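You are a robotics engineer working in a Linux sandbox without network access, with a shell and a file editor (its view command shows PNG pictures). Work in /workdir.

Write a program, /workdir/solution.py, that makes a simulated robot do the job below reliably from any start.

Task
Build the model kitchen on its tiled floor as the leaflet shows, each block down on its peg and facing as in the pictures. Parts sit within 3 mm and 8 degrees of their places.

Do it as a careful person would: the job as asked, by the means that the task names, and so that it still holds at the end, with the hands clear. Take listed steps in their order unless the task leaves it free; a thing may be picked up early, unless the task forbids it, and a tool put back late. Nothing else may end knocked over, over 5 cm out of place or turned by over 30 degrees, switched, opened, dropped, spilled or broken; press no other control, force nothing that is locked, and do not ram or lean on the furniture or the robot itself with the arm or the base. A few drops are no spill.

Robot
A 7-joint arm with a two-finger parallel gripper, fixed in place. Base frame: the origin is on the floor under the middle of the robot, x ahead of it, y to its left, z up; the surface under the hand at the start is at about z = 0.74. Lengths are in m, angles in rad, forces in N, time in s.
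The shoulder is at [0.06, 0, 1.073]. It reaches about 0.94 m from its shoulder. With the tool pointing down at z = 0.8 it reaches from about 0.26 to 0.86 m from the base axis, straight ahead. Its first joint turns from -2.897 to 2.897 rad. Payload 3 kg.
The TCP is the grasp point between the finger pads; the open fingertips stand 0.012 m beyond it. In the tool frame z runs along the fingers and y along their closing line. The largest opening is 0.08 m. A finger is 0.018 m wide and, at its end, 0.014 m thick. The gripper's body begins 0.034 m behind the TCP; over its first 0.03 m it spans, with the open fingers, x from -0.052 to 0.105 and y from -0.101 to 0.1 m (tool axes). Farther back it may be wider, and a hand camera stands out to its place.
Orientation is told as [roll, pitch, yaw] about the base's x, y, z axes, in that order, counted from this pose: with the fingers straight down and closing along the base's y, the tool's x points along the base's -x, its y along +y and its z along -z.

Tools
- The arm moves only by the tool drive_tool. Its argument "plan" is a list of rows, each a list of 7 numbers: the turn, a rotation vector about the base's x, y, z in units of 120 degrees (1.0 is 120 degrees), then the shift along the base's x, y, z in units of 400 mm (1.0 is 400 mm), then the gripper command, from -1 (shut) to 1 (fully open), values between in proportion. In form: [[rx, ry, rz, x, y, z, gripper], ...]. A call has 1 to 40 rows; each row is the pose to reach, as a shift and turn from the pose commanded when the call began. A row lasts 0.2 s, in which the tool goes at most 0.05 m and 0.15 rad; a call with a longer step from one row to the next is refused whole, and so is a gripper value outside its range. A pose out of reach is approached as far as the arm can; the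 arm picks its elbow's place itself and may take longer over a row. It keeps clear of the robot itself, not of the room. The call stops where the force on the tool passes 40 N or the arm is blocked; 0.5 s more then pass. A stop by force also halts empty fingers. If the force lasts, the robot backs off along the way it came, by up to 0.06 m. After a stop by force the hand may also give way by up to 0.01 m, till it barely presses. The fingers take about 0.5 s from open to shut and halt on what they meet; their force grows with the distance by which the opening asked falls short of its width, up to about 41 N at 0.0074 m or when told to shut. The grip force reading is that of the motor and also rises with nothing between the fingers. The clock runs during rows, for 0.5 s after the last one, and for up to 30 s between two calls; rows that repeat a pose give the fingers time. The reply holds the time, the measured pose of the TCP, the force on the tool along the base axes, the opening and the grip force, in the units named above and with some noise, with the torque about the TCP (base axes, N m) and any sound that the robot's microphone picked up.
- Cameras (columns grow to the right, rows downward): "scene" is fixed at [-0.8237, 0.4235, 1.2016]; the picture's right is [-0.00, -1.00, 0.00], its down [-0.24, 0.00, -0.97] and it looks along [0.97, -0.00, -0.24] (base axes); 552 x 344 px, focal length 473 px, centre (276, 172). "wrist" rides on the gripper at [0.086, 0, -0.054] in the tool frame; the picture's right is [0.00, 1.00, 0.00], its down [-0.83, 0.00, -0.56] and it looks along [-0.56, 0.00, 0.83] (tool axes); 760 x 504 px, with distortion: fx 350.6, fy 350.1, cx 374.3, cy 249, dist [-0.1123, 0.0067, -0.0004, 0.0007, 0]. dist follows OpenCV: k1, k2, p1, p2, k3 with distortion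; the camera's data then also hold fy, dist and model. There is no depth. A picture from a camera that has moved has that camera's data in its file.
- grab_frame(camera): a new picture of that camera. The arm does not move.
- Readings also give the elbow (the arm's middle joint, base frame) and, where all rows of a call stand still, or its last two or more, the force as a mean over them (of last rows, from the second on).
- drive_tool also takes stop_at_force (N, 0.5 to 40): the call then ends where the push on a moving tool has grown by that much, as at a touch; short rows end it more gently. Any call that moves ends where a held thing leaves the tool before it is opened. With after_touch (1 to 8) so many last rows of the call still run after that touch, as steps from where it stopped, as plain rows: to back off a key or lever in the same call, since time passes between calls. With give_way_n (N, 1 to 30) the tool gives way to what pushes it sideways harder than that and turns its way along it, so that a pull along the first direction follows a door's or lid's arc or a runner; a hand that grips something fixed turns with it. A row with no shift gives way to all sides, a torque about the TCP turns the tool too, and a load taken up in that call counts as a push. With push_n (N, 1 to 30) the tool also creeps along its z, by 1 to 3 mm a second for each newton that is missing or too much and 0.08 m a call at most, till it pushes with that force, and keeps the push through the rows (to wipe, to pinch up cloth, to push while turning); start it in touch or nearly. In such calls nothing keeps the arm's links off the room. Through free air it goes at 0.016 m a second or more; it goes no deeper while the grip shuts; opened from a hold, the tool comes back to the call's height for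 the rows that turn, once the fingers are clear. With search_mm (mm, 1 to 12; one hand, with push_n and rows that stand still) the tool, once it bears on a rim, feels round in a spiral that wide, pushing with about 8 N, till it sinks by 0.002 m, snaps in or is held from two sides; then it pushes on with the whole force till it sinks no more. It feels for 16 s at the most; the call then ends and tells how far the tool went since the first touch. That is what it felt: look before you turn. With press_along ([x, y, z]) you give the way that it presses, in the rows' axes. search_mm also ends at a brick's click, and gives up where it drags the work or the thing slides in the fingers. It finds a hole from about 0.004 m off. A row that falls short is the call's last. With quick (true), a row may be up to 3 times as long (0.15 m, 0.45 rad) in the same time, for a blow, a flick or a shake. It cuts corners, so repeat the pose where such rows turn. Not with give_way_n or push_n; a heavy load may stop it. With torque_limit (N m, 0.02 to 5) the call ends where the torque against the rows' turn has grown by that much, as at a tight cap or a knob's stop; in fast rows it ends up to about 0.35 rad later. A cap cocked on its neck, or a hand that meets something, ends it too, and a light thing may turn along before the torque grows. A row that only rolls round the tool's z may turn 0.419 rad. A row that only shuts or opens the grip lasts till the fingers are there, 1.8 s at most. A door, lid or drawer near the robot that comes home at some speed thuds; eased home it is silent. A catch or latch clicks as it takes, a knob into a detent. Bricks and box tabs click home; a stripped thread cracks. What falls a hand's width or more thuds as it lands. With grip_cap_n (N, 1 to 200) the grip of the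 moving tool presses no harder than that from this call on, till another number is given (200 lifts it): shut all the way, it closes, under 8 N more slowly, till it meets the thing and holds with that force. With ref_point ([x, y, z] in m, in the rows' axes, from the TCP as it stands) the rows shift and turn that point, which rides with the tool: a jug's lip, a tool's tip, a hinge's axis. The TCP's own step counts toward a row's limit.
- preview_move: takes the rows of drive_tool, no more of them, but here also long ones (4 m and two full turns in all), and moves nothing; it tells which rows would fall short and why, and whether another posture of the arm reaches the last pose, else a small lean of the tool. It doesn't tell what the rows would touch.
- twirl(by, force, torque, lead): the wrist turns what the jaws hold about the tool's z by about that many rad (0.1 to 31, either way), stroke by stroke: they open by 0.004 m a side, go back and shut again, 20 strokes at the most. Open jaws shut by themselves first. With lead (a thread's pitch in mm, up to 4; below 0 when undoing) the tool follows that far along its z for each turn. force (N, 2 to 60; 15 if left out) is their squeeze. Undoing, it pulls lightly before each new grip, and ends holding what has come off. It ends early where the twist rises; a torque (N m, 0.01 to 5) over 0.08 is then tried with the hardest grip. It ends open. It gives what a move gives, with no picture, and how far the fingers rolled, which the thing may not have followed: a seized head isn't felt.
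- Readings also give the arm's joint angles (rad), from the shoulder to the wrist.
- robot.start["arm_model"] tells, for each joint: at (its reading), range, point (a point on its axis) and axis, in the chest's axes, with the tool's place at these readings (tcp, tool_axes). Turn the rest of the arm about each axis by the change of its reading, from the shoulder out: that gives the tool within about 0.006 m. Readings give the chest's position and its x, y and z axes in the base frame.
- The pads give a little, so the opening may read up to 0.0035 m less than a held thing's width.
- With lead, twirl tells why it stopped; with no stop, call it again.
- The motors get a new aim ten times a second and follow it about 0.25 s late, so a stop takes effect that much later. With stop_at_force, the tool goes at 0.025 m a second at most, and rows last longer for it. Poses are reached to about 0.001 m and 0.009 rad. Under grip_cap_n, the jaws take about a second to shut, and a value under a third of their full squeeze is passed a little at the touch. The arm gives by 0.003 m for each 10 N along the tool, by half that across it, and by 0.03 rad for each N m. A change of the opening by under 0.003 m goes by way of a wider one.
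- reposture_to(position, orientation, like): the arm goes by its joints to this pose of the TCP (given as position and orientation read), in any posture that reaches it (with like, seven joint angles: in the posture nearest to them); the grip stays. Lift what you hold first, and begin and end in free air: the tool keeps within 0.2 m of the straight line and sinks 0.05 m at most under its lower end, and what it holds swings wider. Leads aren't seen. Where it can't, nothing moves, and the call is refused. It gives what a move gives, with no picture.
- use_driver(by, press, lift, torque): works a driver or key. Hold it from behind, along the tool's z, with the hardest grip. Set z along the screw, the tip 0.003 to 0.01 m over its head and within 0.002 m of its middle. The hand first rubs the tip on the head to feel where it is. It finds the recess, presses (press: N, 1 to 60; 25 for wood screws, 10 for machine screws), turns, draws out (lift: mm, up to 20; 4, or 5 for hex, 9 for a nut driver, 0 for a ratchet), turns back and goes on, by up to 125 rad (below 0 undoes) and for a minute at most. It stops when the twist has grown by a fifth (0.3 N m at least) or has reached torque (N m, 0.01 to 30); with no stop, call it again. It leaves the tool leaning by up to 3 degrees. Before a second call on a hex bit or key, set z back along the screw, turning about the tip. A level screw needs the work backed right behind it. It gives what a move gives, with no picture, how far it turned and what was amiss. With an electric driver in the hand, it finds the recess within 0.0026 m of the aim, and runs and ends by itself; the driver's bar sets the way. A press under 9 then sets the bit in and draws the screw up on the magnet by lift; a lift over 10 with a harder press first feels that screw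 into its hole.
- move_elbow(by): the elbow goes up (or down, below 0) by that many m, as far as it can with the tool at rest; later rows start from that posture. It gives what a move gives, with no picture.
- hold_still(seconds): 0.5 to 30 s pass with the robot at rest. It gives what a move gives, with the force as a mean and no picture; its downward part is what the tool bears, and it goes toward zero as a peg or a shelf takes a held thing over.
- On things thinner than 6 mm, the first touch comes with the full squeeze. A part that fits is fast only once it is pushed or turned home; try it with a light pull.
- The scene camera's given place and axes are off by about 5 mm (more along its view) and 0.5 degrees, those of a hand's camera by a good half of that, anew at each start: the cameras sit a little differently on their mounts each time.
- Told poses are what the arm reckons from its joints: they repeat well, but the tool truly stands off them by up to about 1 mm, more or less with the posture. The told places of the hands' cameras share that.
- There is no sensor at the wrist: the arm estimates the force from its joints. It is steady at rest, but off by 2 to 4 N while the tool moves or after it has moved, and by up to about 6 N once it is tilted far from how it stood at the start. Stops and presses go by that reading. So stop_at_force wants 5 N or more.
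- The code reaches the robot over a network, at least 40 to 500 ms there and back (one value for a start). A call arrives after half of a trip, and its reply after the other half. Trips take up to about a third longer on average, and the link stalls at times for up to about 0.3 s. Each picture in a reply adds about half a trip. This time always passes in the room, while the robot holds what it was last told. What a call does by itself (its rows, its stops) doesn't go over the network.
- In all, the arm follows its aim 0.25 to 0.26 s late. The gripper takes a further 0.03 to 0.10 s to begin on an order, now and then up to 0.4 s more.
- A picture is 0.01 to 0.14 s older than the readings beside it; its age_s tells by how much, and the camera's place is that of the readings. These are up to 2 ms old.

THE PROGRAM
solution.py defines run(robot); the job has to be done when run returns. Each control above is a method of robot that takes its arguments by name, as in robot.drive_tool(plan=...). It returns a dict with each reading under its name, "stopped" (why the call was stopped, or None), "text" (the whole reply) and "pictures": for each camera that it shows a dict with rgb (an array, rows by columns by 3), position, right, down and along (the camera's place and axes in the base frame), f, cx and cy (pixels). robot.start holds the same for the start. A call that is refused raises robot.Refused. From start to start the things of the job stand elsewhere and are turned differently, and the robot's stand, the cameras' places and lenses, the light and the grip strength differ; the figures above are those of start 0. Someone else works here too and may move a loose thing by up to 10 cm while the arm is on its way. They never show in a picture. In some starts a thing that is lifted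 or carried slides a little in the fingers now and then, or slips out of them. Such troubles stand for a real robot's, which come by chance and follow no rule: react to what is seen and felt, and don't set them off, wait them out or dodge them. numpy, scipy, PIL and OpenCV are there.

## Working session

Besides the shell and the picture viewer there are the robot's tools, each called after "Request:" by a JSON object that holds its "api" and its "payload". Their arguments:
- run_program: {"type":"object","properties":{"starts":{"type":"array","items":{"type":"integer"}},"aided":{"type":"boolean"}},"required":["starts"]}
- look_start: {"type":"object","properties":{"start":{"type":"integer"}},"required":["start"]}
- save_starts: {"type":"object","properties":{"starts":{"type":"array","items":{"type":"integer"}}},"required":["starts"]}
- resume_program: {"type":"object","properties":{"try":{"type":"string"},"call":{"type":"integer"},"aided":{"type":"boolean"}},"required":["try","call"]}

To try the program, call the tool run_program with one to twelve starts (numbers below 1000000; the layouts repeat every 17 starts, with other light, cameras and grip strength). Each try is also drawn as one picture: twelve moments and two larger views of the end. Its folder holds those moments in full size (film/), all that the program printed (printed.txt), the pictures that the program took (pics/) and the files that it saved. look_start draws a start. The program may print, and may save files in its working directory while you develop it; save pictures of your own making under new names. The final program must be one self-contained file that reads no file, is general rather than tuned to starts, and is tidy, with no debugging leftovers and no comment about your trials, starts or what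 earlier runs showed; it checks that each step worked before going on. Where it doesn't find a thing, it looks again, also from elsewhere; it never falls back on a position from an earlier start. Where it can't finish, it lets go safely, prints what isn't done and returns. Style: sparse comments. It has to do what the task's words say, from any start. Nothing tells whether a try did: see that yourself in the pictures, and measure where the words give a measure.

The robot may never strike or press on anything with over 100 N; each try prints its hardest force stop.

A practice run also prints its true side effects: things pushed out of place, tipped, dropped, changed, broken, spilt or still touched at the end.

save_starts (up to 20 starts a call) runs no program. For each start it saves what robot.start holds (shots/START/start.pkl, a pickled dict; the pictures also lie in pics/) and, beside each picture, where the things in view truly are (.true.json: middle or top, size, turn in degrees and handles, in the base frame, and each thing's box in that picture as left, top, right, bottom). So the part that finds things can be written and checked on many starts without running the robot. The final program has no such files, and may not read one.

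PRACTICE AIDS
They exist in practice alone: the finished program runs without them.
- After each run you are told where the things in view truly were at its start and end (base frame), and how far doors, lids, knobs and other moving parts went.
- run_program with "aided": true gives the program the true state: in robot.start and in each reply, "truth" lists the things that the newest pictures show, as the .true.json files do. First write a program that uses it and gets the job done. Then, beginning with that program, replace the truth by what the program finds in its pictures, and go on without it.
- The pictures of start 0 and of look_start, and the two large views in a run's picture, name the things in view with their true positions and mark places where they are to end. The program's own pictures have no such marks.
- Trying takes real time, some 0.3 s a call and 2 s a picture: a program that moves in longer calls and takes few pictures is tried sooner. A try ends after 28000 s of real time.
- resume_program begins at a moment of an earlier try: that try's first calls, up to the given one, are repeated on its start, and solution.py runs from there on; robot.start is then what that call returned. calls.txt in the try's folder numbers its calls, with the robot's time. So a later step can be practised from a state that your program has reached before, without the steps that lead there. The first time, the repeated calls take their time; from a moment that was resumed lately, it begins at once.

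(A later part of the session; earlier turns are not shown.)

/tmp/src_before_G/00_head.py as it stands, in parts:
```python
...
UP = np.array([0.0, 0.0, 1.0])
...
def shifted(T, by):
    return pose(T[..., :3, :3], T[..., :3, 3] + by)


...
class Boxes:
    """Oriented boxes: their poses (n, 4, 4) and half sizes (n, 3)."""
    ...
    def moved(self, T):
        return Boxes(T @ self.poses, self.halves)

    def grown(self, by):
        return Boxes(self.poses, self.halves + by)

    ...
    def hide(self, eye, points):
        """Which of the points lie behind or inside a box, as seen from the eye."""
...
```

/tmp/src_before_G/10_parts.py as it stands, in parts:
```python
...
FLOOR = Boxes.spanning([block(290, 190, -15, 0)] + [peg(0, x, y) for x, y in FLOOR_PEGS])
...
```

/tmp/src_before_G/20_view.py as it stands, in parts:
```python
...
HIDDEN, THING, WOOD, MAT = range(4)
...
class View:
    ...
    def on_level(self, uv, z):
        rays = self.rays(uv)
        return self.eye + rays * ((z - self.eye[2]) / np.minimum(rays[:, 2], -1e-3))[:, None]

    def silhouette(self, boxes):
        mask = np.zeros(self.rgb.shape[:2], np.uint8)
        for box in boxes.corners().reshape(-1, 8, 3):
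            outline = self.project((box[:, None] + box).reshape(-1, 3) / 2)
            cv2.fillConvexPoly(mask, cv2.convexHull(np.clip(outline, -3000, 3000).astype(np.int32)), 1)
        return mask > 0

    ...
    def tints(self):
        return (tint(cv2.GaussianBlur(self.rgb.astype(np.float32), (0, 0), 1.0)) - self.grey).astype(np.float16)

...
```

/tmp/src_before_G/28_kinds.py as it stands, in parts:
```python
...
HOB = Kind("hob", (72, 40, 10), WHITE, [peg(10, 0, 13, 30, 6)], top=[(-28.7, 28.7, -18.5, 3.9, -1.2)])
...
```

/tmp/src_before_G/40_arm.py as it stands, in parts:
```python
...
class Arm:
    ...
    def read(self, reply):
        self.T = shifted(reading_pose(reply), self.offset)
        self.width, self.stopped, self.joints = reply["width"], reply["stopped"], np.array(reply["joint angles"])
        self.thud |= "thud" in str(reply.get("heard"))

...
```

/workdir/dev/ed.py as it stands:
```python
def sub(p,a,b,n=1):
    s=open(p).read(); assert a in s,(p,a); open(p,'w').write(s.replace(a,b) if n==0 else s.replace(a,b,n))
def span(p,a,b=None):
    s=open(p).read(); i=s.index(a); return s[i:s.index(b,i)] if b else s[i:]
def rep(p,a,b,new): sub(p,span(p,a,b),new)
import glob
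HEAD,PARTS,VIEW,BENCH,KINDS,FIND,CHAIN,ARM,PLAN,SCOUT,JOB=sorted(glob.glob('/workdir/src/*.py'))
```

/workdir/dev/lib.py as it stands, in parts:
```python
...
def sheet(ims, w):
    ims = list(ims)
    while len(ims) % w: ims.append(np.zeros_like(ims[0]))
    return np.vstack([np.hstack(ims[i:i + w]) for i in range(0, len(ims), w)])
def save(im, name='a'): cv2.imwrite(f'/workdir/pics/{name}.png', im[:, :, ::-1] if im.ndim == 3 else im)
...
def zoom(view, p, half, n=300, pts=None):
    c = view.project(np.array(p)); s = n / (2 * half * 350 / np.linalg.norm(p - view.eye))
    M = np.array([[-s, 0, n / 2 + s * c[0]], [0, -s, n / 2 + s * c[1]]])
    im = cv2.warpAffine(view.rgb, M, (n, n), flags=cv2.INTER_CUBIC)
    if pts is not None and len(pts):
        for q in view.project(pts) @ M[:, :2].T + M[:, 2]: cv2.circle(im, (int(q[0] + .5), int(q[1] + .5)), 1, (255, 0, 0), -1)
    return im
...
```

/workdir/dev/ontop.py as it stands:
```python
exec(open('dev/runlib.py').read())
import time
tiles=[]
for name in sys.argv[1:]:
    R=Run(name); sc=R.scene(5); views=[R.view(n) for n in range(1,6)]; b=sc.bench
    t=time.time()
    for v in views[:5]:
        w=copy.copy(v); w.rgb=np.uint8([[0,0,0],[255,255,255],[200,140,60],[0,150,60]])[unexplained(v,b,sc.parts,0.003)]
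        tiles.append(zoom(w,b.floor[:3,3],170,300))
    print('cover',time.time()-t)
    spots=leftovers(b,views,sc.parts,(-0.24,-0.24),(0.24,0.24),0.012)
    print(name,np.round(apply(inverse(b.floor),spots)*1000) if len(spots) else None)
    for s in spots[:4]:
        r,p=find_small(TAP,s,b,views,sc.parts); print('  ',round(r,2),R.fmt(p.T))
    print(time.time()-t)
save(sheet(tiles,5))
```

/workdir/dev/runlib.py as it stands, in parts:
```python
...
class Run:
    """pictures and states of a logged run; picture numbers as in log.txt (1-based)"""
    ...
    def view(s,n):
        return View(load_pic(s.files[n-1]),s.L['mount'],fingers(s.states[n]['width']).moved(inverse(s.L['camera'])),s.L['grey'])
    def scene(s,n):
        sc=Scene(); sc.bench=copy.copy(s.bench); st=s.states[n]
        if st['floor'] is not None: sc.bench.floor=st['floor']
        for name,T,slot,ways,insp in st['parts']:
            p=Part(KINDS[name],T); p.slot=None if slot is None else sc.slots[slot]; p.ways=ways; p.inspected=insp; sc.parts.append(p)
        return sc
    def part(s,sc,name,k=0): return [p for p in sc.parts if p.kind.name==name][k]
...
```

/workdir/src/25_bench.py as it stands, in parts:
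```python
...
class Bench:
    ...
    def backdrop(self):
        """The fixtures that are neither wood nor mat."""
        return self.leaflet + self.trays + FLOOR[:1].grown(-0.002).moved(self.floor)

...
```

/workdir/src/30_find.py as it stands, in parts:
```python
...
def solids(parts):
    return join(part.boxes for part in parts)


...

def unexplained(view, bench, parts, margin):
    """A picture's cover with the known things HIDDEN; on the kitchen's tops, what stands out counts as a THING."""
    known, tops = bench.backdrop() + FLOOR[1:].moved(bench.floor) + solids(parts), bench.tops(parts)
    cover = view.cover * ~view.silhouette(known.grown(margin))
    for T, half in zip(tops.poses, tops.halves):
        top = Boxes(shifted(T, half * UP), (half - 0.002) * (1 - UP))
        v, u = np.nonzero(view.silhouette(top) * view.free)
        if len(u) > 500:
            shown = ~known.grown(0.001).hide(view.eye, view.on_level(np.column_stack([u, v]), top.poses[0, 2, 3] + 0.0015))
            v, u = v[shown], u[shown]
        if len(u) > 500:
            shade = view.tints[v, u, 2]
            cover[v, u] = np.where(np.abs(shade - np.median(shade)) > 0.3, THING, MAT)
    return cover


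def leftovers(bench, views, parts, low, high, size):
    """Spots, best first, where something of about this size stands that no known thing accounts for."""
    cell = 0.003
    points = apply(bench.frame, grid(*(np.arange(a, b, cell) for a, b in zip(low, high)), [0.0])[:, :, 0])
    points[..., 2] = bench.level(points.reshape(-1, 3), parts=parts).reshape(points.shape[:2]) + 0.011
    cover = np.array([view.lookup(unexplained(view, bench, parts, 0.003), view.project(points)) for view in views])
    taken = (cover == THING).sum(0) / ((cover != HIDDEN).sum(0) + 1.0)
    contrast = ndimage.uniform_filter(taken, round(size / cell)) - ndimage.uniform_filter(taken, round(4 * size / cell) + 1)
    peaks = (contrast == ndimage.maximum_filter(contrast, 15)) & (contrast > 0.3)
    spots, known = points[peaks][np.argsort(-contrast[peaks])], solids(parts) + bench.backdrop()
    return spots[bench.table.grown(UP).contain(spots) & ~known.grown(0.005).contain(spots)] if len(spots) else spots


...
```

View /workdir/pics/a.png

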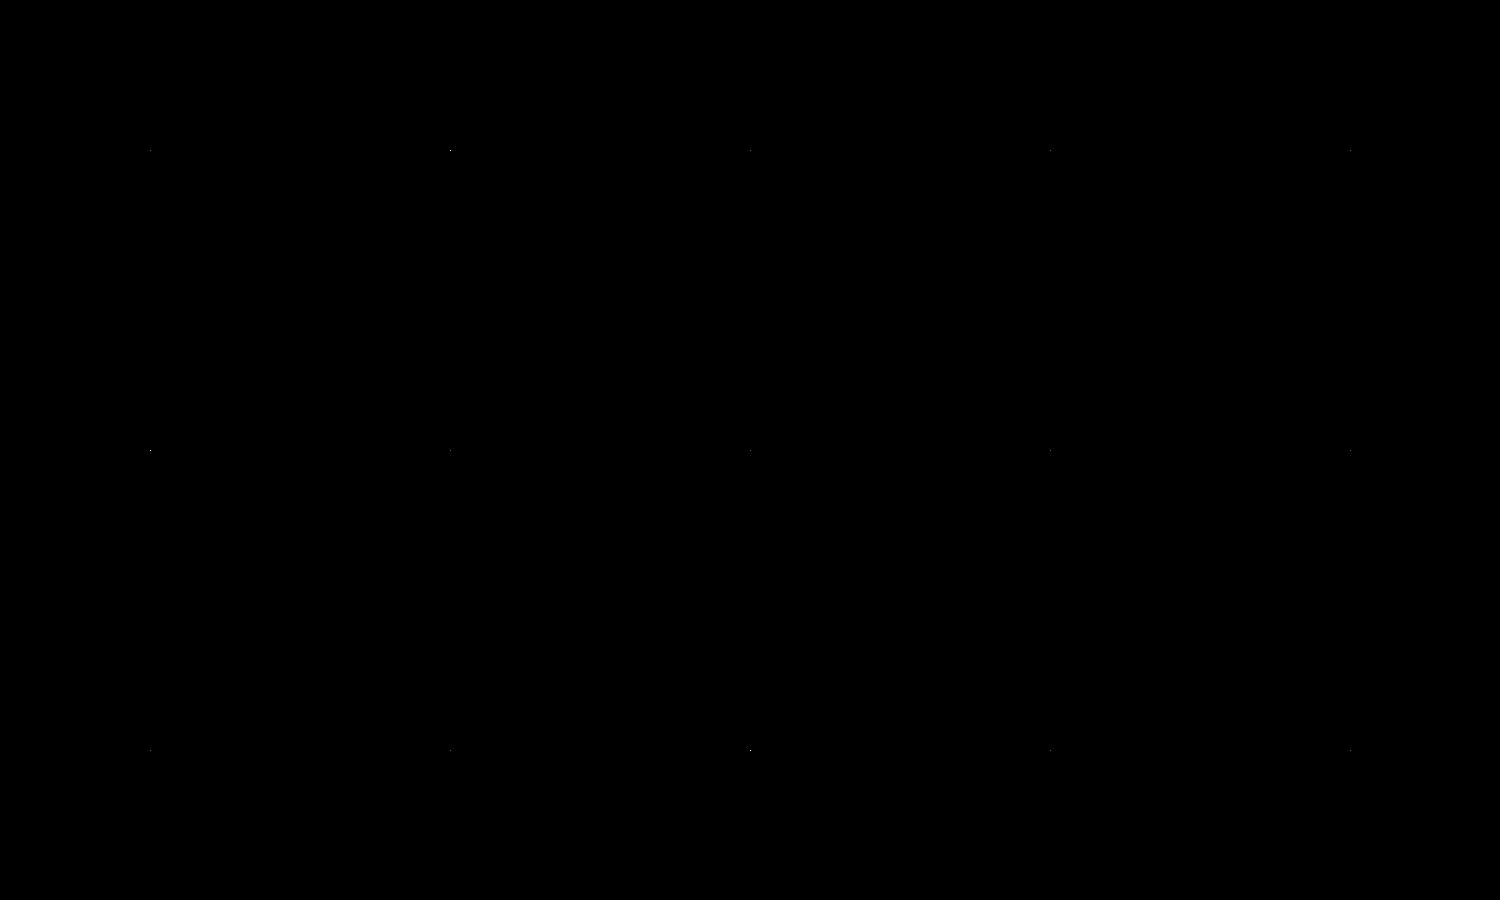

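```bash
cd /workdir && cat > /tmp/cv.py <<'EOF'
exec(open('dev/runlib.py').read())
tiles=[]
for name in sys.argv[1:]:
    R=Run(name); sc=R.scene(5); views=[R.view(n) for n in range(1,6)]; b=sc.bench
    for v in views[:5]: tiles.append(zoom(v,b.floor[:3,3],0.15,330))
    for v in views[:5]:
        w=copy.copy(v); w.rgb=np.uint8([[0,0,0],[255,255,255],[200,140,60],[0,150,60]])[unexplained(v,b,sc.parts,0.003)]
        tiles.append(zoom(w,b.floor[:3,3],0.15,330))
save(sheet(tiles,5))
EOF
python3 /tmp/cv.py 026_start63 027_start63
```

```text
(no output)
```

View /workdir/pics/a.png

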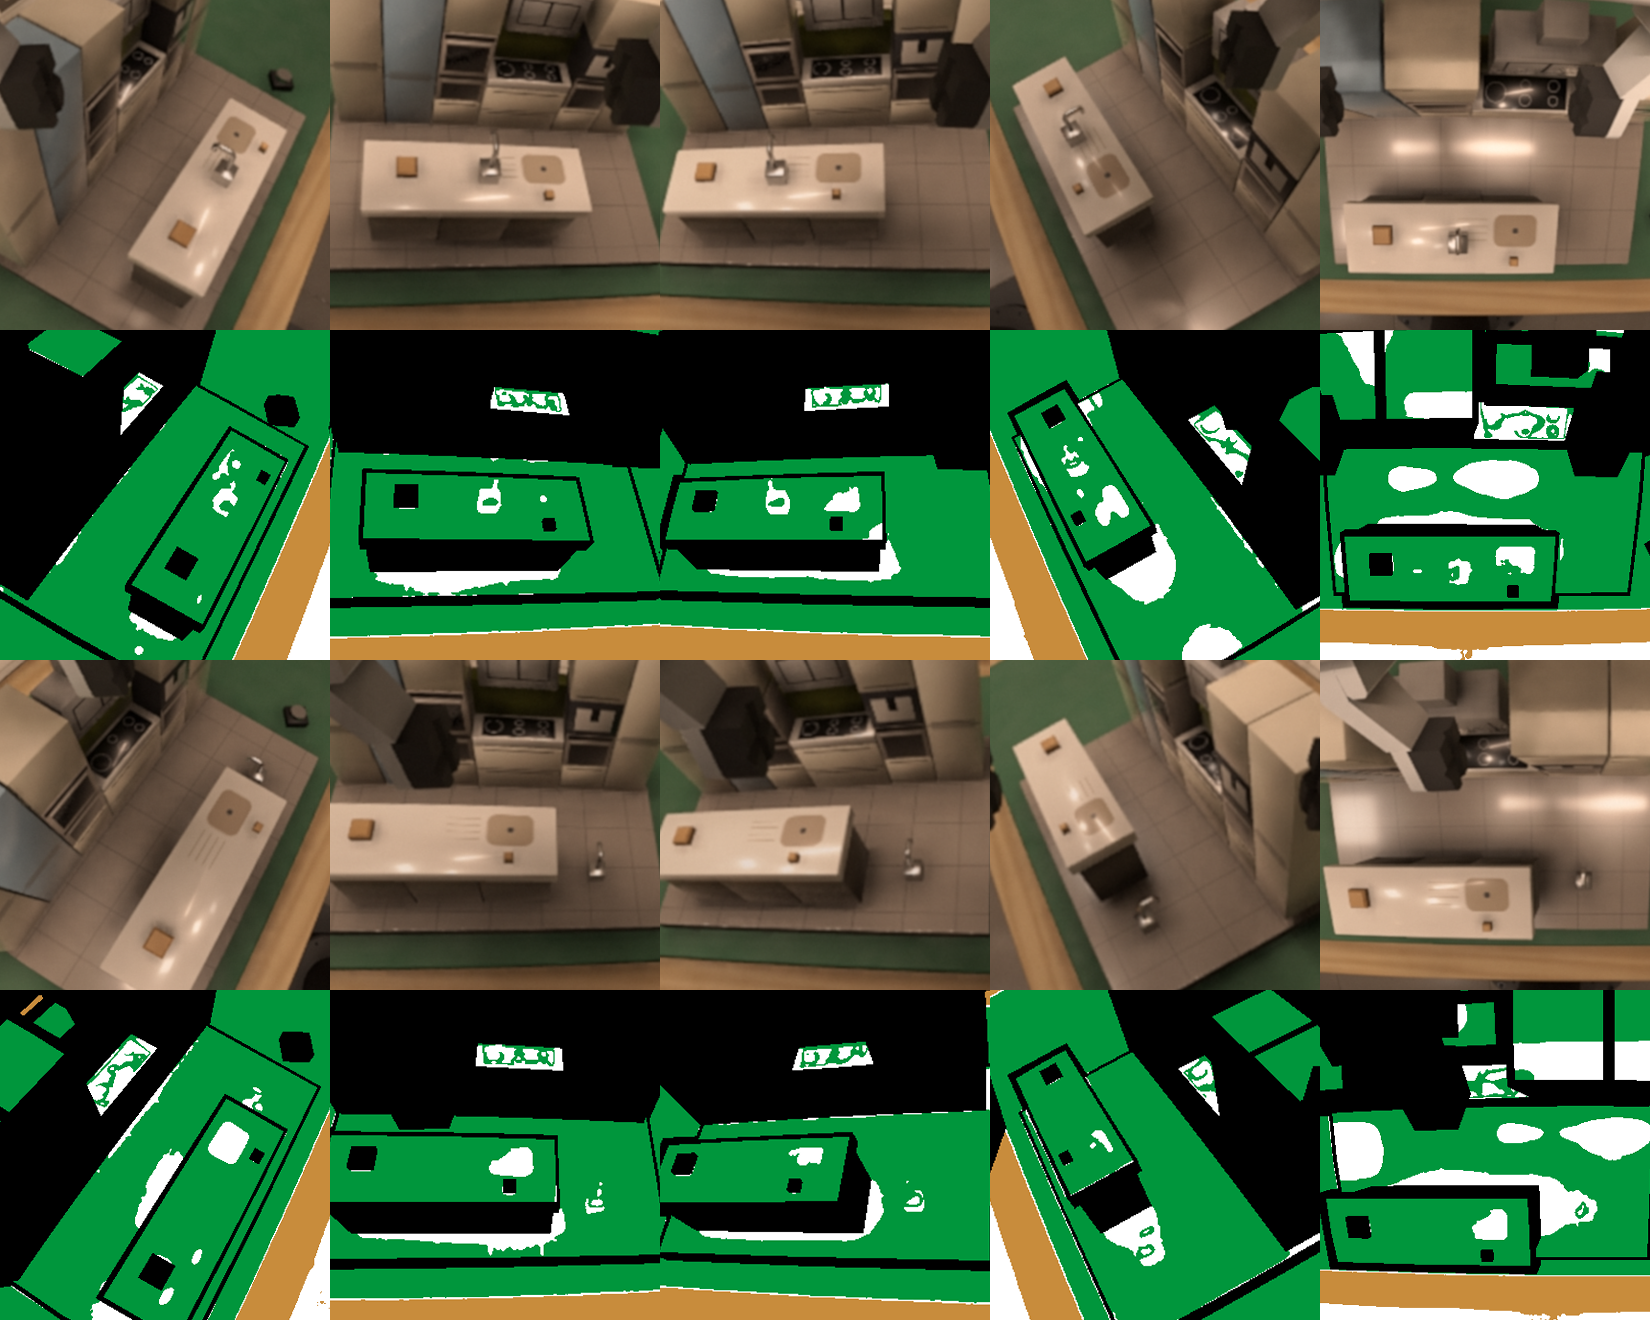

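```bash
cd /workdir && cat > /tmp/g2.py <<'EOF'
exec(open('dev/ed.py').read())
rep(FIND, 'def unexplained(', 'def leftovers', '''def unexplained(view, bench, parts, margin):
    """A picture's cover with the known things HIDDEN; on the kitchen's tops, what has sharp edges counts as a THING."""
    known = bench.backdrop() + FLOOR[1:].moved(bench.floor) + solids(parts)
    tops, bare = bench.tops(part for part in parts if part.kind is not HOB), np.zeros_like(view.free)
    for T, half in zip(tops.poses, tops.halves):
        top = Boxes(shifted(T, half * UP), (half - 0.0025) * (1 - UP))
        v, u = np.nonzero(view.silhouette(top) * view.free)
        if len(u) > 500:
            points = view.on_level(np.column_stack([u, v]), top.poses[0, 2, 3])
            bare[v, u] |= ~known.grown(0.0025 * (1 - UP) - 0.0005 * UP).hide(view.eye, points)
    shade = view.tints[..., 2].astype(np.float32)
    sharp = np.uint8(np.hypot(*np.gradient(shade)) > 0.075) * bare
    sharp = ndimage.binary_fill_holes(cv2.morphologyEx(sharp, cv2.MORPH_CLOSE, np.ones((7, 7))))
    return np.where(bare, np.where(ndimage.binary_erosion(sharp), THING, MAT), view.cover * ~view.silhouette(known.grown(margin)))


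''')
EOF
python3 /tmp/g2.py; python3 /tmp/cv.py 026_start63 027_start63 && python3 dev/ontop.py 026_start63 027_start63 028_start63 > /tmp/ot.txt; python3 /tmp/cv.py 026_start63 027_start63; cat /tmp/ot.txt
```

```text
cover 2.63730788230896
026_start63 [[-24. -50.  73.]
 [216. 173.  -4.]]
   1.27 (-24.4,-50.2,68.4 y-0.5 t1.3)
   0.44 (239.3,190.7,12.1 y-46.4 t167.2)
11.827502727508545
cover 2.851722002029419
027_start63 [[  87.  -46.   11.]
 [-159.  175.   -4.]
 [-207.  241.  -14.]
 [-207.  238.  -14.]
 [ 135.   77.  158.]
 [  42.  154.   -4.]
 [  42.  157.   -4.]]
   1.05 (85.2,-47.7,7.2 y-0.8 t1.0)
   0.76 (-168.4,185.9,-7.8 y-51.5 t86.4)
   0.05 (-207.3,220.3,-19.1 y149.3 t0.0)
   0.05 (-207.3,217.3,-19.1 y149.3 t0.0)
13.204853773117065
cover 2.558378219604492
028_start63 [[  36.  190.   -4.]
 [   9.  -11.   11.]
 [ -30.  190.   -4.]
 [-126.  190.   -4.]
 [ 108.  194.   -4.]]
   0.29 (44.5,193.2,-8.0 y142.2 t6.4)
   1.0 (11.0,-11.1,6.8 y-2.3 t4.0)
   0.43 (-33.4,187.2,-7.2 y148.7 t9.6)
   0.63 (-121.1,171.7,-7.8 y-21.6 t89.0)
19.59799551963806
```

View /workdir/pics/a.png

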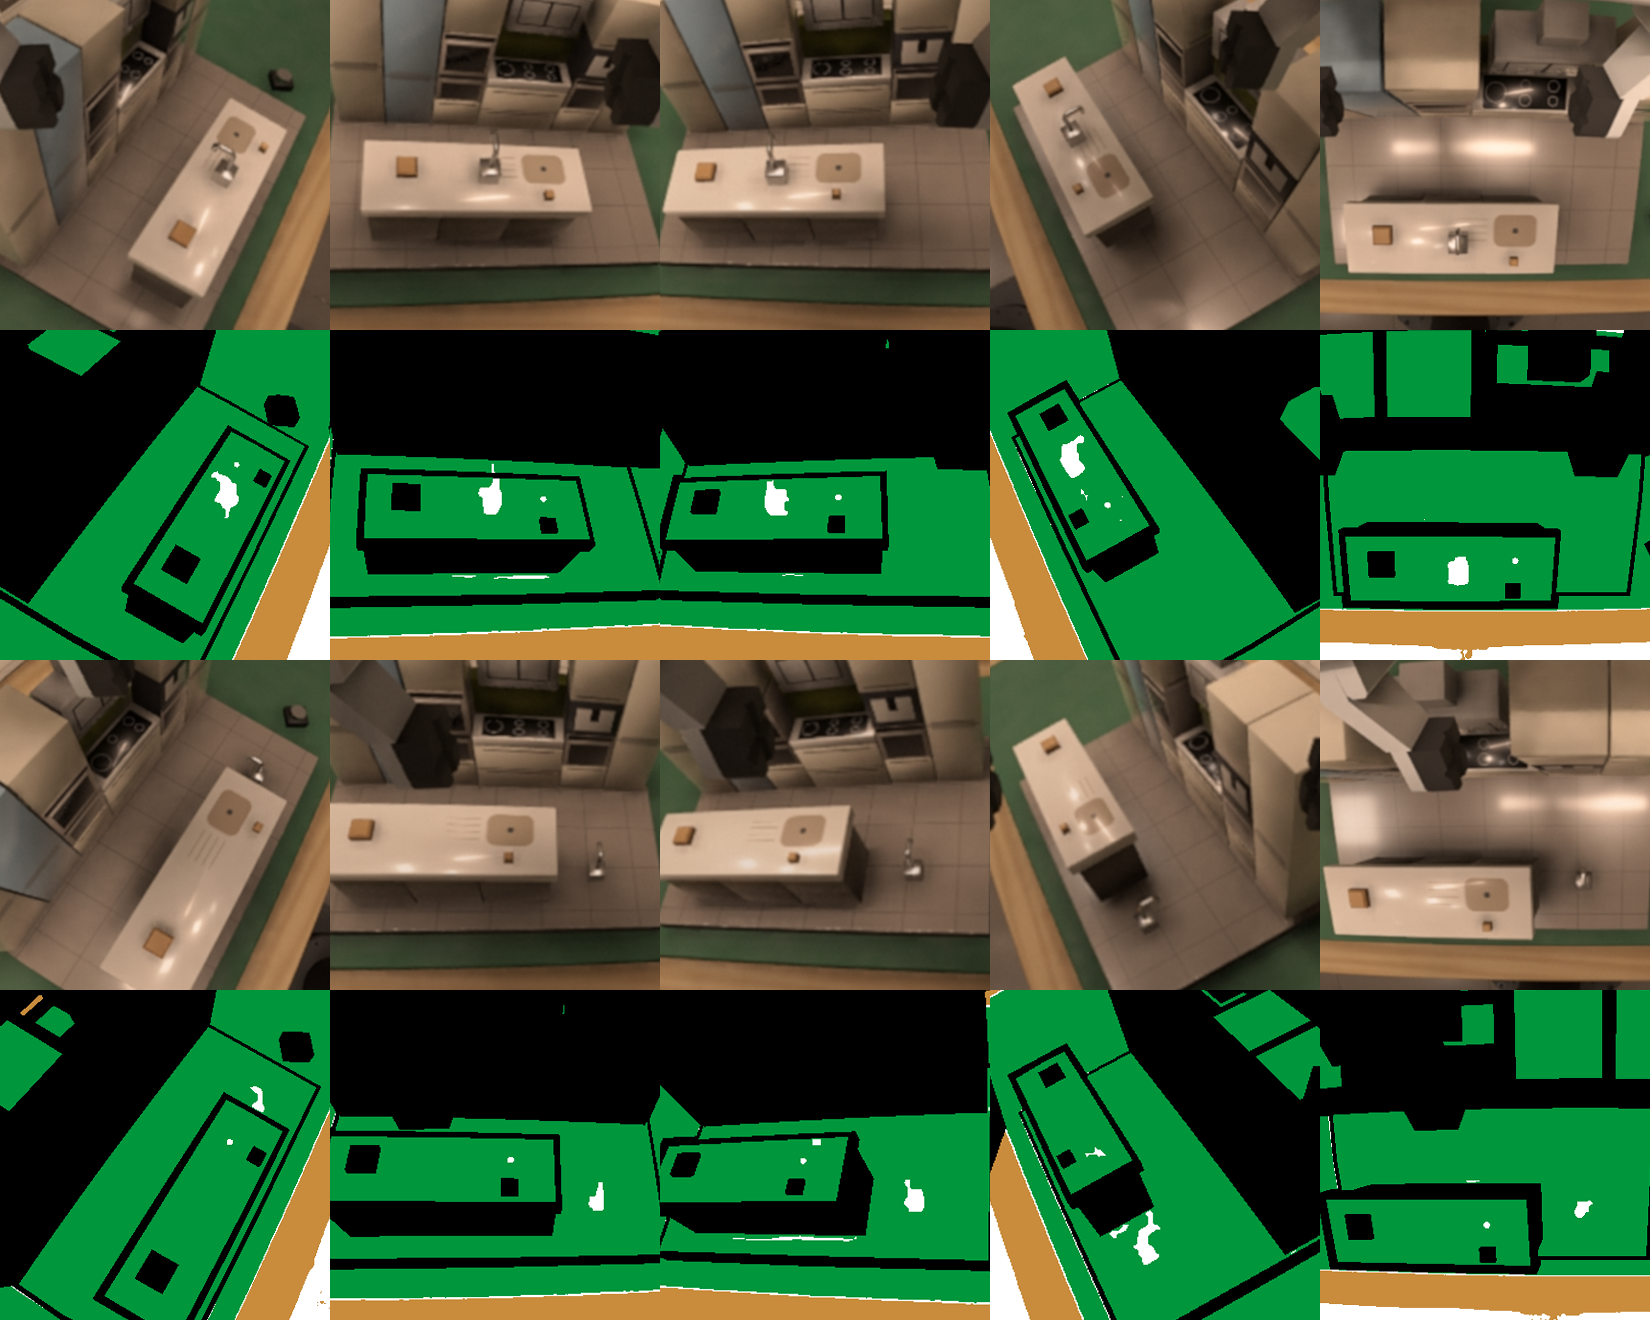

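```bash
cd /workdir && cat dev/drop.txt; cat src/45_plan.py
```

```text
def EXTRA(B):
    arm, sc = B.arm, B.scene
    target = pose(arm.T[:3, :3], apply(sc.bench.floor, np.array(DROP) * MM))
    arm.follow([shifted(arm.T, 0.03 * UP), pose(arm.T[:3, :3], np.r_[target[:2, 3], arm.T[2, 3] + 0.03]), target, target])
    arm.set_grip(0.05); arm.follow([arm.T] * 3)
    B.scout.amiss.append(arm.T[:3, 3]); B.held, arm.load = None, Boxes()
    if STOP:
        def stop(*a): raise Unfinished('data')
        B.scout.update = stop


# ---------------------------------------------------------------- planning moves

GRASP = np.dtype([("pose", float, (4, 4)), ("width", float), ("contact", float), ("makeshift", bool), ("by_peg", bool)])
PAD = grid(np.linspace(-8, 8, 9), [0.0], np.linspace(-5, 11.3, 12)).reshape(-1, 3) * MM
STAND_OFF, FINGER_TRAVEL = 0.06, 0.003
OPEN_GROUND = Boxes(pose(p=(0, 0, -0.1)), (1, 1, 0.1))

Move = collections.namedtuple("Move", "cost part grasp goal slot")


def grasps_on(box, rest, axes, margin, easings):
    """For each way to turn the hand: poses on one box of a block, their width and the share of a pad that touches."""
    half = box.halves[0]
    for axis, angle, flip in itertools.product(axes, np.radians(np.arange(0, 360, 15)), (1, -1)):
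        y, width = flip * np.eye(3)[axis], 2 * half[axis]
        z = turn(y * angle) @ np.roll(y, 1)
        R = np.column_stack([np.cross(y, z), y, z])
        extent = np.abs(R.T) @ half
        sideways = np.linspace(-extent[0], extent[0], 2 * int(np.clip(extent[0] / 0.004, 4, 12)) + 1)
        poses = pose(R, grid(sideways, [0.0], np.arange(-extent[2] - 0.012, extent[2], 0.0005))[:, 0] @ R.T)
        flat, far = poses.reshape(-1, 4, 4), np.flatnonzero(np.abs(z) > 0.1)
        short = (apply(flat, [(-0.009, 0, TIP), (0.009, 0, TIP)]) * np.sign(z) <= half - margin).all(1)
        palm_free = BODY.clearance(box.poses[0] @ flat, box + rest, 0.006) >= 0.006
        chosen = np.zeros(poses.shape[:2], bool)
        for faces in (far, far[:1], far[1:]) if len(far) > 1 else (far,):
            deepest = np.cumprod((palm_free & short[:, faces].all(1)).reshape(chosen.shape), axis=1).sum(1) - 1
            for less in easings:
                chosen[deepest >= less, deepest[deepest >= less] - less] = True
        poses = box.poses[0] @ poses[chosen]
        poses = poses[fingers(width, FINGER_TRAVEL).clearance(poses, rest) > margin / 3]
        if len(poses):
            yield poses, width, box.contain(apply(poses, PAD).reshape(-1, 3)).reshape(len(poses), -1).mean(1)


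@functools.lru_cache(None)
def grasps_of(kind):
    """Tool poses in a block's frame: on its body, and makeshift ones on its pegs and other handles."""
    found, thin = [], kind.half.min() < 0.006
    for poses, width, contact in grasps_on(kind.body, kind.extras, np.flatnonzero(kind.half < 0.0365), 0.0016, (0, 3, 6) if thin else (0, 3, 12, 24)):
        found += [(T, width, share, False, False) for T, share in zip(poses, contact) if share > min(0.24, 12 * kind.half.max())]
    for boxes, axes, margin in ((kind.pegs, (0, 1), -1e-6), (kind.handles, (0,), 0.0016)):
        for box in (boxes[k:k + 1] for k in range(len(boxes))):
            for poses, width, contact in grasps_on(box, kind.body.grown(-1e-5), axes, margin, (0,)):
                k = np.argmax(contact - 3 * distance(poses @ pose(p=TIP * UP), box.poses[0]))
                found += [(poses[k], width, contact[k], True, margin < 0)] * bool(contact[k] > 0.025 and (margin > 0 or poses[k, 2, 2] < -0.7))
    return np.rec.array(found, GRASP)


def stances(kind):
    """Upright, and the leans from which a block rights itself when it is let go."""
    leans = np.minimum(0.55 * np.arctan(kind.half[1::-1] / np.ptp(kind.boxes.corners()[:, 2]) * (3 if kind is TAP else 2)), 0.35)
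    return [np.eye(3)] + [turn(sign * lean * axis) for lean, axis in zip(leans, np.eye(3)) for sign in (-1, 1) if lean > 0.14]


def skewed(T, skew):
    return pose(turn_z(skew) @ T[..., :3, :3], T[..., :3, 3])


def across(width, skew):
    """The opening that takes in a block of this width when the hand comes askew."""
    return width / math.cos(skew) + 0.018 * math.tan(abs(skew))


def crowding(tools, width, obstacles):
    """How tight it is for the hand to come to these poses, shut and lift; inf where it can't."""
    gaps = np.tile([0.015, 0.006], (len(tools), 1))
    free = np.ones(len(tools), bool)
    for back, lift in ((0, 0), (0.025, 0), (STAND_OFF, 0), (0, 0.025), (0, 0.05)):
        for k, (shape, least) in enumerate(((BODY, 0.003), (fingers(width, FINGER_TRAVEL), 0.0008))):
            if free.any():
                gaps[free, k] = np.minimum(gaps[free, k], shape.clearance(shifted(backed(tools[free], back), lift * UP), obstacles, 0.015))
                free &= gaps[:, k] > least
    return np.where(free, (1 - gaps / (0.015, 0.006)) ** 2 @ (2.0, 0.6), np.inf)


def cheapest(costs, grasps, each):
    """The indices of the cheapest few grasps for every way that the hand may be turned."""
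    order = np.argsort(costs)[:np.isfinite(costs).sum()]
    ways = np.rint(grasps.pose[order, :3, :3] * 50).reshape(-1, 9) @ np.sqrt(np.arange(2, 11)) + grasps.width[order]
    return np.array([i for way in np.unique(ways) for i in order[ways == way][:each]], int)


class Planner:
    def __init__(self, arm, scene):
        self.arm, self.scene, self.failures, self.safe = arm, scene, [], {}

    def strain(self, tools, obstacles):
        """How near to its limits the arm comes at these poses and just before them; inf where it doesn't reach."""
        slack, gap = self.arm.room(np.concatenate([tools, backed(tools, STAND_OFF), shifted(tools, 0.04 * UP)]), obstacles)
        slack, gap = slack.reshape(3, -1).min(0), gap.reshape(3, -1).min(0)
        cost = np.maximum(1 - slack / 0.3, 0) ** 2 + 3 * (slack < 0.06) + 2 * np.maximum(1 - gap / 0.03, 0) ** 2
        cost[(slack < 0.04) | (gap < 0)] = np.inf
        for T in self.failures:
            cost += 1.5 * ((distance(tools, T) < 0.02) & (np.abs(tools[:, :3, :3] - T[:3, :3]).max((1, 2)) < 0.15))
        return cost

    def costs(self, kind, poses, grasps, obstacles, reach=True, skew=0.0):
        """For each pose of a block and each grasp: the cost of taking the block from there, or of leaving it there."""
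        tools = skewed(poses[:, None] @ grasps.pose, skew)
        tilt = np.arccos(np.clip(-tools[..., 2, 2], -1, 1))
        lever = np.linalg.norm(tools[..., :2, 3] - poses[:, None, :2, 3], axis=2)
        reach_up = np.abs(poses[:, 2:3, :3]) @ kind.half
        overlap = (poses[:, 2:3, 3] + reach_up - backed(tools, -TIP)[..., 2, 3]) / np.minimum(2 * reach_up, 0.04)
        cost = (1 - grasps.contact) ** 2 + np.where(grasps.makeshift, 1 + 3 * tilt, np.clip(1 - overlap, 0, 1) ** 2)
        cost += 0.8 * tilt ** 2 + 0.3 * (grasps.width > 0.065) + (5 + 4e5 * kind.half.prod()) * lever / np.sqrt(grasps.contact)
        cost[(tilt > 1.25) | grasps.by_peg & (poses[:, 2:3, 2] < 0.94)] = np.inf
        if skew:
            cost[(lever > 0.025) | (grasps.width > 0.055) | grasps.makeshift] = np.inf
            among = np.isfinite(cost)
            swung = shifted(tools @ inverse(grasps.pose), 0.004 * UP)[among]
            cost[among] += np.where(kind.boxes.clearance(swung, obstacles, 0.0) < -0.002, np.inf, 0)
        gaps = np.array([kind.boxes.clearance(shifted(poses, lift * UP), obstacles, 0.0) for lift in (0, 0.02, 0.05)])
        cost[gaps.min(0) < np.maximum(gaps[0], -0.004) - 0.004] = np.inf
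        for width in np.unique(grasps.width):
            among = np.isfinite(cost) & (grasps.width == width)
            cost[among] += crowding(tools[among], across(width, skew), obstacles)
        among = np.isfinite(cost)
        if reach and among.any():
            cost[among] += self.strain(tools[among], obstacles)
        return cost

    def slot_costs(self, slot, obstacles):
        """The poses that fill a slot, and the grasps' costs there; they are higher where the camera won't see the foot."""
        kind, grasps = slot.kind, grasps_of(slot.kind)
        goals = self.scene.place(slot) @ kind.likenesses
        costs = self.costs(kind, goals, grasps, obstacles)
        costs[:, grasps.makeshift & ((kind is not ISLAND) | (grasps.pose[:, 2, 2] > -0.99))] = np.inf
        rim = face_points(kind.half, 2, -1, np.linspace(-1, 1, 5))
        rim = apply(goals[0], rim + 0.001 * np.sign(rim) * (1, 1, -2) + 0.003 * UP)
        hiding = obstacles + kind.boxes.moved(goals[0])
        for goal, row in zip(goals, costs):
            chosen = cheapest(row, grasps, 8)
            seen = np.array([(~hiding.hide((goal @ grasps.pose[i] @ self.arm.camera)[:3, 3], rim)).sum() for i in chosen])
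            row[np.setdiff1d(np.arange(len(row)), chosen)] += 1.0
            row[chosen] += np.maximum(1 - seen / 5, 0)
        return goals, costs

    def free_poses(self, part, R, obstacles, aims):
        """Poses on flat free ground, turned in many ways, for a block that is to lie as R has it."""
        bench, kind = self.scene.bench, part.kind
        places = apply(bench.frame, grid(np.arange(-0.6, 0.6, 0.01), np.arange(-0.15, 0.25, 0.01), [0.0]).reshape(-1, 3))
        places = places[bench.table.grown((-0.075, -0.075, 1)).contain(places)]
        away = np.linalg.norm((places - self.arm.chain.shoulder)[:, :2], axis=1)
        places, awkward = places[np.abs(away - 0.55) < 0.24], 20 * np.maximum(np.abs(away - 0.55) - 0.07, 0)[np.abs(away - 0.55) < 0.24] ** 2
        half, ground, chosen = np.abs(R) @ kind.half, bench.level(places), []
        places[:, 2] = ground + half[2]
        raised = Boxes(pose(p=(0, 0, 0.02)), half + (0, 0, 0.018))
        standing = obstacles[~np.isin(obstacles.halves[:, 0], (FLOOR.halves[0, 0], WORK_MAT.halves[0, 0], bench.table.halves[0, 0]))]
        for yaw in heading(bench.floor) + np.arange(12) * math.pi / 6:
            poses = pose(turn_z(yaw), places)
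            rim = apply(poses, face_points(half + 0.007, 2, 0, np.linspace(-1, 1, 4)))
            flat = (bench.level(rim.reshape(-1, 3)).reshape(len(poses), -1) == ground[:, None]).all(1)
            gap = np.full(len(poses), -1.0)
            gap[flat] = raised.clearance(poses[flat], standing, 0.07)
            for aim, pull, count, apart in aims:
                cost = np.where(gap > 0.008, awkward - 12 * gap + pull * np.linalg.norm((places - aim)[:, :2], axis=1), np.inf)
                for _ in range(count):
                    k = cost.argmin()
                    if np.isfinite(cost[k]):
                        chosen.append(poses[k] @ pose(R))
                        cost[np.linalg.norm(places - places[k], axis=1) < apart] = np.inf
        return np.unique(np.reshape(chosen, (-1, 4, 4)), axis=0)

    def set_aside(self, part, grasps, taking, R, keep_clear, aims, further):
        """The best move to a free place; `further` gives the cost of going on from each of such places."""
        obstacles = self.scene.obstacles(part)
        poses = self.free_poses(part, R, obstacles + keep_clear, aims) if len(grasps) else []
        if not len(poses):
            return Move(np.inf, part, None, None, None)
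        costs = taking + self.costs(part.kind, poses, grasps, obstacles) + distance(poses, part.T)[:, None] * (1.5 + 15 * grasps.by_peg)
        possible = np.isfinite(costs).any(1)
        if possible.any():
            costs[possible] += further(poses[possible])[:, None]
        i, j = np.unravel_index(costs.argmin(), costs.shape)
        return Move(costs[i, j], part, grasps[j], poses[i], None)

    def takings(self, part):
        """The grasps' costs for taking a block. One that is out of reach is taken askew, and turns as the fingers shut."""
        costs = functools.partial(self.costs, part.kind, part.T[None], grasps_of(part.kind))
        obstacles, fixed = self.scene.obstacles(part), self.scene.fixed(part)
        for part.skew in (0.0, 0.25, -0.25, 0.5, -0.5):
            found = costs(obstacles, skew=part.skew)[0]
            if np.isfinite(found).any() or np.isfinite(costs(fixed, skew=part.skew)).any():
                break
        else:
            part.skew = 0.0
        return found

    @functools.lru_cache(None)
    def standing(self, kind):
        """For each stance of a block, the grasps' costs for leaving it thus on open ground."""
        poses = np.array([pose(R, np.abs(R[2]) @ kind.half * UP) for R in stances(kind)])
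        return self.costs(kind, poses, grasps_of(kind), OPEN_GROUND, False) + 2 * (poses[:, 2:3, 2] < 1)

    def staging(self, part, slot, taking, keep_clear=Boxes()):
        """The best move that stands a block up where it can be taken for its slot."""
        scene, kind, grasps = self.scene, part.kind, grasps_of(part.kind)
        later, due = scene.obstacles(part) + scene.kitchen(slot), not len(keep_clear)
        goals, leaving = self.slot_costs(slot, later if due else scene.bench.fixtures() + scene.kitchen(slot))
        last = cheapest(leaving.min(0), grasps, 2)

        def further(poses):
            poses = np.array([laid_flat(kind, T, scene.bench) for T in poses])
            carrying = distance(poses, goals[0])[:, None] * (1.5 + 25 * due * grasps.by_peg[last])
            return (self.costs(kind, poses, grasps[last], later) + leaving.min(0)[last] + carrying).min(1, initial=np.inf)

        aims = [(part.centre, 1.5, 4, 0.09), (goals[0][:3, 3], 1.5, 2, 0.09)]
        if grasps.by_peg[taking.argmin()]:
            aims.append((part.centre, 20.0, 6, 0.03))
        if due and grasps.by_peg[last].any():
            aims.append((goals[0][:3, 3], 20.0, 8, 0.025))
        for R, standing in zip(stances(kind), self.standing(kind)):
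            first = cheapest(taking + standing, grasps, 3)
            move = self.set_aside(part, grasps[first], taking[first], R, keep_clear + kind.body.moved(goals[0]), aims, further)
            if np.isfinite(move.cost):
                break
        return move

    def shifting(self, part, grasps, taking, keep_clear):
        """The best move to a place where a block lies so that it can be stood up, or at least nearer to that."""
        kind, obstacles, moves = part.kind, self.scene.obstacles(part), []
        standing = self.standing(kind).min(0)
        for up in np.vstack([np.eye(3), -np.eye(3)]):
            R = next(Q for Q in QUARTER_TURNS if Q[2] @ up > 0.5)
            half, now = np.abs(R) @ kind.half, up @ part.T[2, :3]
            if up[2] > 0.5 or (half[2] < 3 * half.min() and kind not in (TAP, SCALE)) or now > 0.7:
                lying = self.costs(kind, pose(R, half * UP)[None], grasps_of(kind), OPEN_GROUND, False)[0]
                then = cheapest(lying + standing, grasps_of(kind), 1)

                def further(poses):
                    costs = self.costs(kind, poses, grasps_of(kind)[then], obstacles) + standing[then]
                    return costs.min(1, initial=12 - 3 * up[2]) + 3 * (up[2] < 0.5)

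                moves.append(self.set_aside(part, grasps, taking, R, keep_clear, [(part.centre, 0.5, 6, 0.1)], further))
        return min(moves, key=lambda move: move.cost)

    def aside(self, part, keep_clear, depth=2):
        """A move that takes a block out of the way, or else one that frees it."""
        taking, grasps = self.takings(part), grasps_of(part.kind)
        if not np.isfinite(taking).any():
            return self.uncovering(part, depth - 1) if depth else None
        slot = part.slot or [slot for slot in self.scene.open_slots() if slot.kind is part.kind][0]
        keep_clear = keep_clear + self.scene.kitchen().grown(0.03)
        move = self.staging(part, slot, taking, keep_clear)
        if not np.isfinite(move.cost):
            first = cheapest(taking, grasps, 4)
            move = self.shifting(part, grasps[first], taking[first], keep_clear + part.kind.body.moved(part.T).grown(0.02))
        return move if np.isfinite(move.cost) else None

    def freeing(self, part, T, costs, movable, skew=0.0, depth=2):
        """A move of one of the blocks that keep the hand from this block at a pose, where the grasps would have these costs."""
        kind, grasps = part.kind, grasps_of(part.kind)
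        chosen = cheapest(costs, grasps, 6)
        near = [other for other in movable if other is not part and distance(other.T, T) < 0.45 and other.moves < 5]
        if not len(chosen) or not near:
            return None
        near.sort(key=lambda other: -other.centre[2])
        blocks = np.array([np.isinf(self.costs(kind, T[None], grasps[chosen], other.boxes, skew=skew)[0]) for other in near])
        for j in np.argsort(costs[chosen] + 3 * blocks.sum(0)):
            for k in np.flatnonzero(blocks[:, j]):
                space = self.arm.space(skewed(T @ grasps.pose[chosen[j]], skew)).grown(0.02)
                move = self.aside(near[k], kind.body.moved(T).grown(0.1) + space, depth)
                if move:
                    return move
                blocks[k] = False
        return None

    def uncovering(self, part, depth=2):
        """A move that helps the hand to get at a block: of a loose one if that is enough, else of a built one."""
        scene = self.scene
        self.safe.pop(part, None)
        for obstacles, movable in ((scene.fixed(part), scene.loose()), (scene.bench.fixtures(), scene.parts)):
            costs = self.costs(part.kind, part.T[None], grasps_of(part.kind), obstacles, skew=part.skew)[0]
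            if np.isfinite(costs).any():
                return self.freeing(part, part.T, costs, movable, part.skew, depth)
        return None

    def clearing(self, part, slot, taking=0.0):
        """A move that helps the hand to bring a block to its slot."""
        goals, costs = self.slot_costs(slot, self.scene.fixed(part))
        best = (costs + taking).min(1).argmin()
        return self.freeing(part, goals[best], costs[best] + taking, self.scene.loose())

    def towards(self, part, slot):
        """The next move that brings a block into its slot or nearer to that, or None."""
        grasps, taking = grasps_of(part.kind), self.takings(part)
        goals, leaving = self.slot_costs(slot, self.scene.obstacles(part))
        if not np.isfinite(leaving).any():
            return self.clearing(part, slot)
        if not np.isfinite(taking).any():
            return self.uncovering(part)
        costs = taking + leaving + distance(part.T, goals[0]) * (1.5 + 25 * grasps.by_peg) + (np.inf if part.skew else 0)
        i, j = np.unravel_index(costs.argmin(), costs.shape)
        move = Move(costs[i, j], part, grasps[j], goals[i], slot)
        if move.cost > leaving.min() + 3 + 2 * part.moves:
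            staged = self.staging(part, slot, taking)
            if staged.cost + 1 + 2 * part.moves < move.cost:
                move = staged
        if np.isfinite(move.cost):
            return move
        return not part.skew and self.clearing(part, slot, taking) or self.aside(part, Boxes())

    def rescuing(self, part):
        """A move that is due if the kitchen, as it grows, would keep the hand from this block."""
        scene = self.scene
        slot = [slot for slot in scene.open_slots() if slot.kind is part.kind][-1]
        if slot is scene.open_slots()[0] or part.moves > 4:
            return None
        now, later = (self.costs(part.kind, part.T[None], grasps_of(part.kind), obstacles).min()
                      for obstacles in (scene.fixed(), scene.bench.fixtures() + scene.kitchen(slot)))
        return self.aside(part, part.boxes, 3 * np.isinf(later)) if later >= now + 2 else None

    def rescue(self):
        for part in self.scene.loose():
            if part not in self.safe or distance(part.T, self.safe[part]) > 0.01:
                move = self.rescuing(part)
                if move:
                    return move
                self.safe[part] = part.T
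        return None
```

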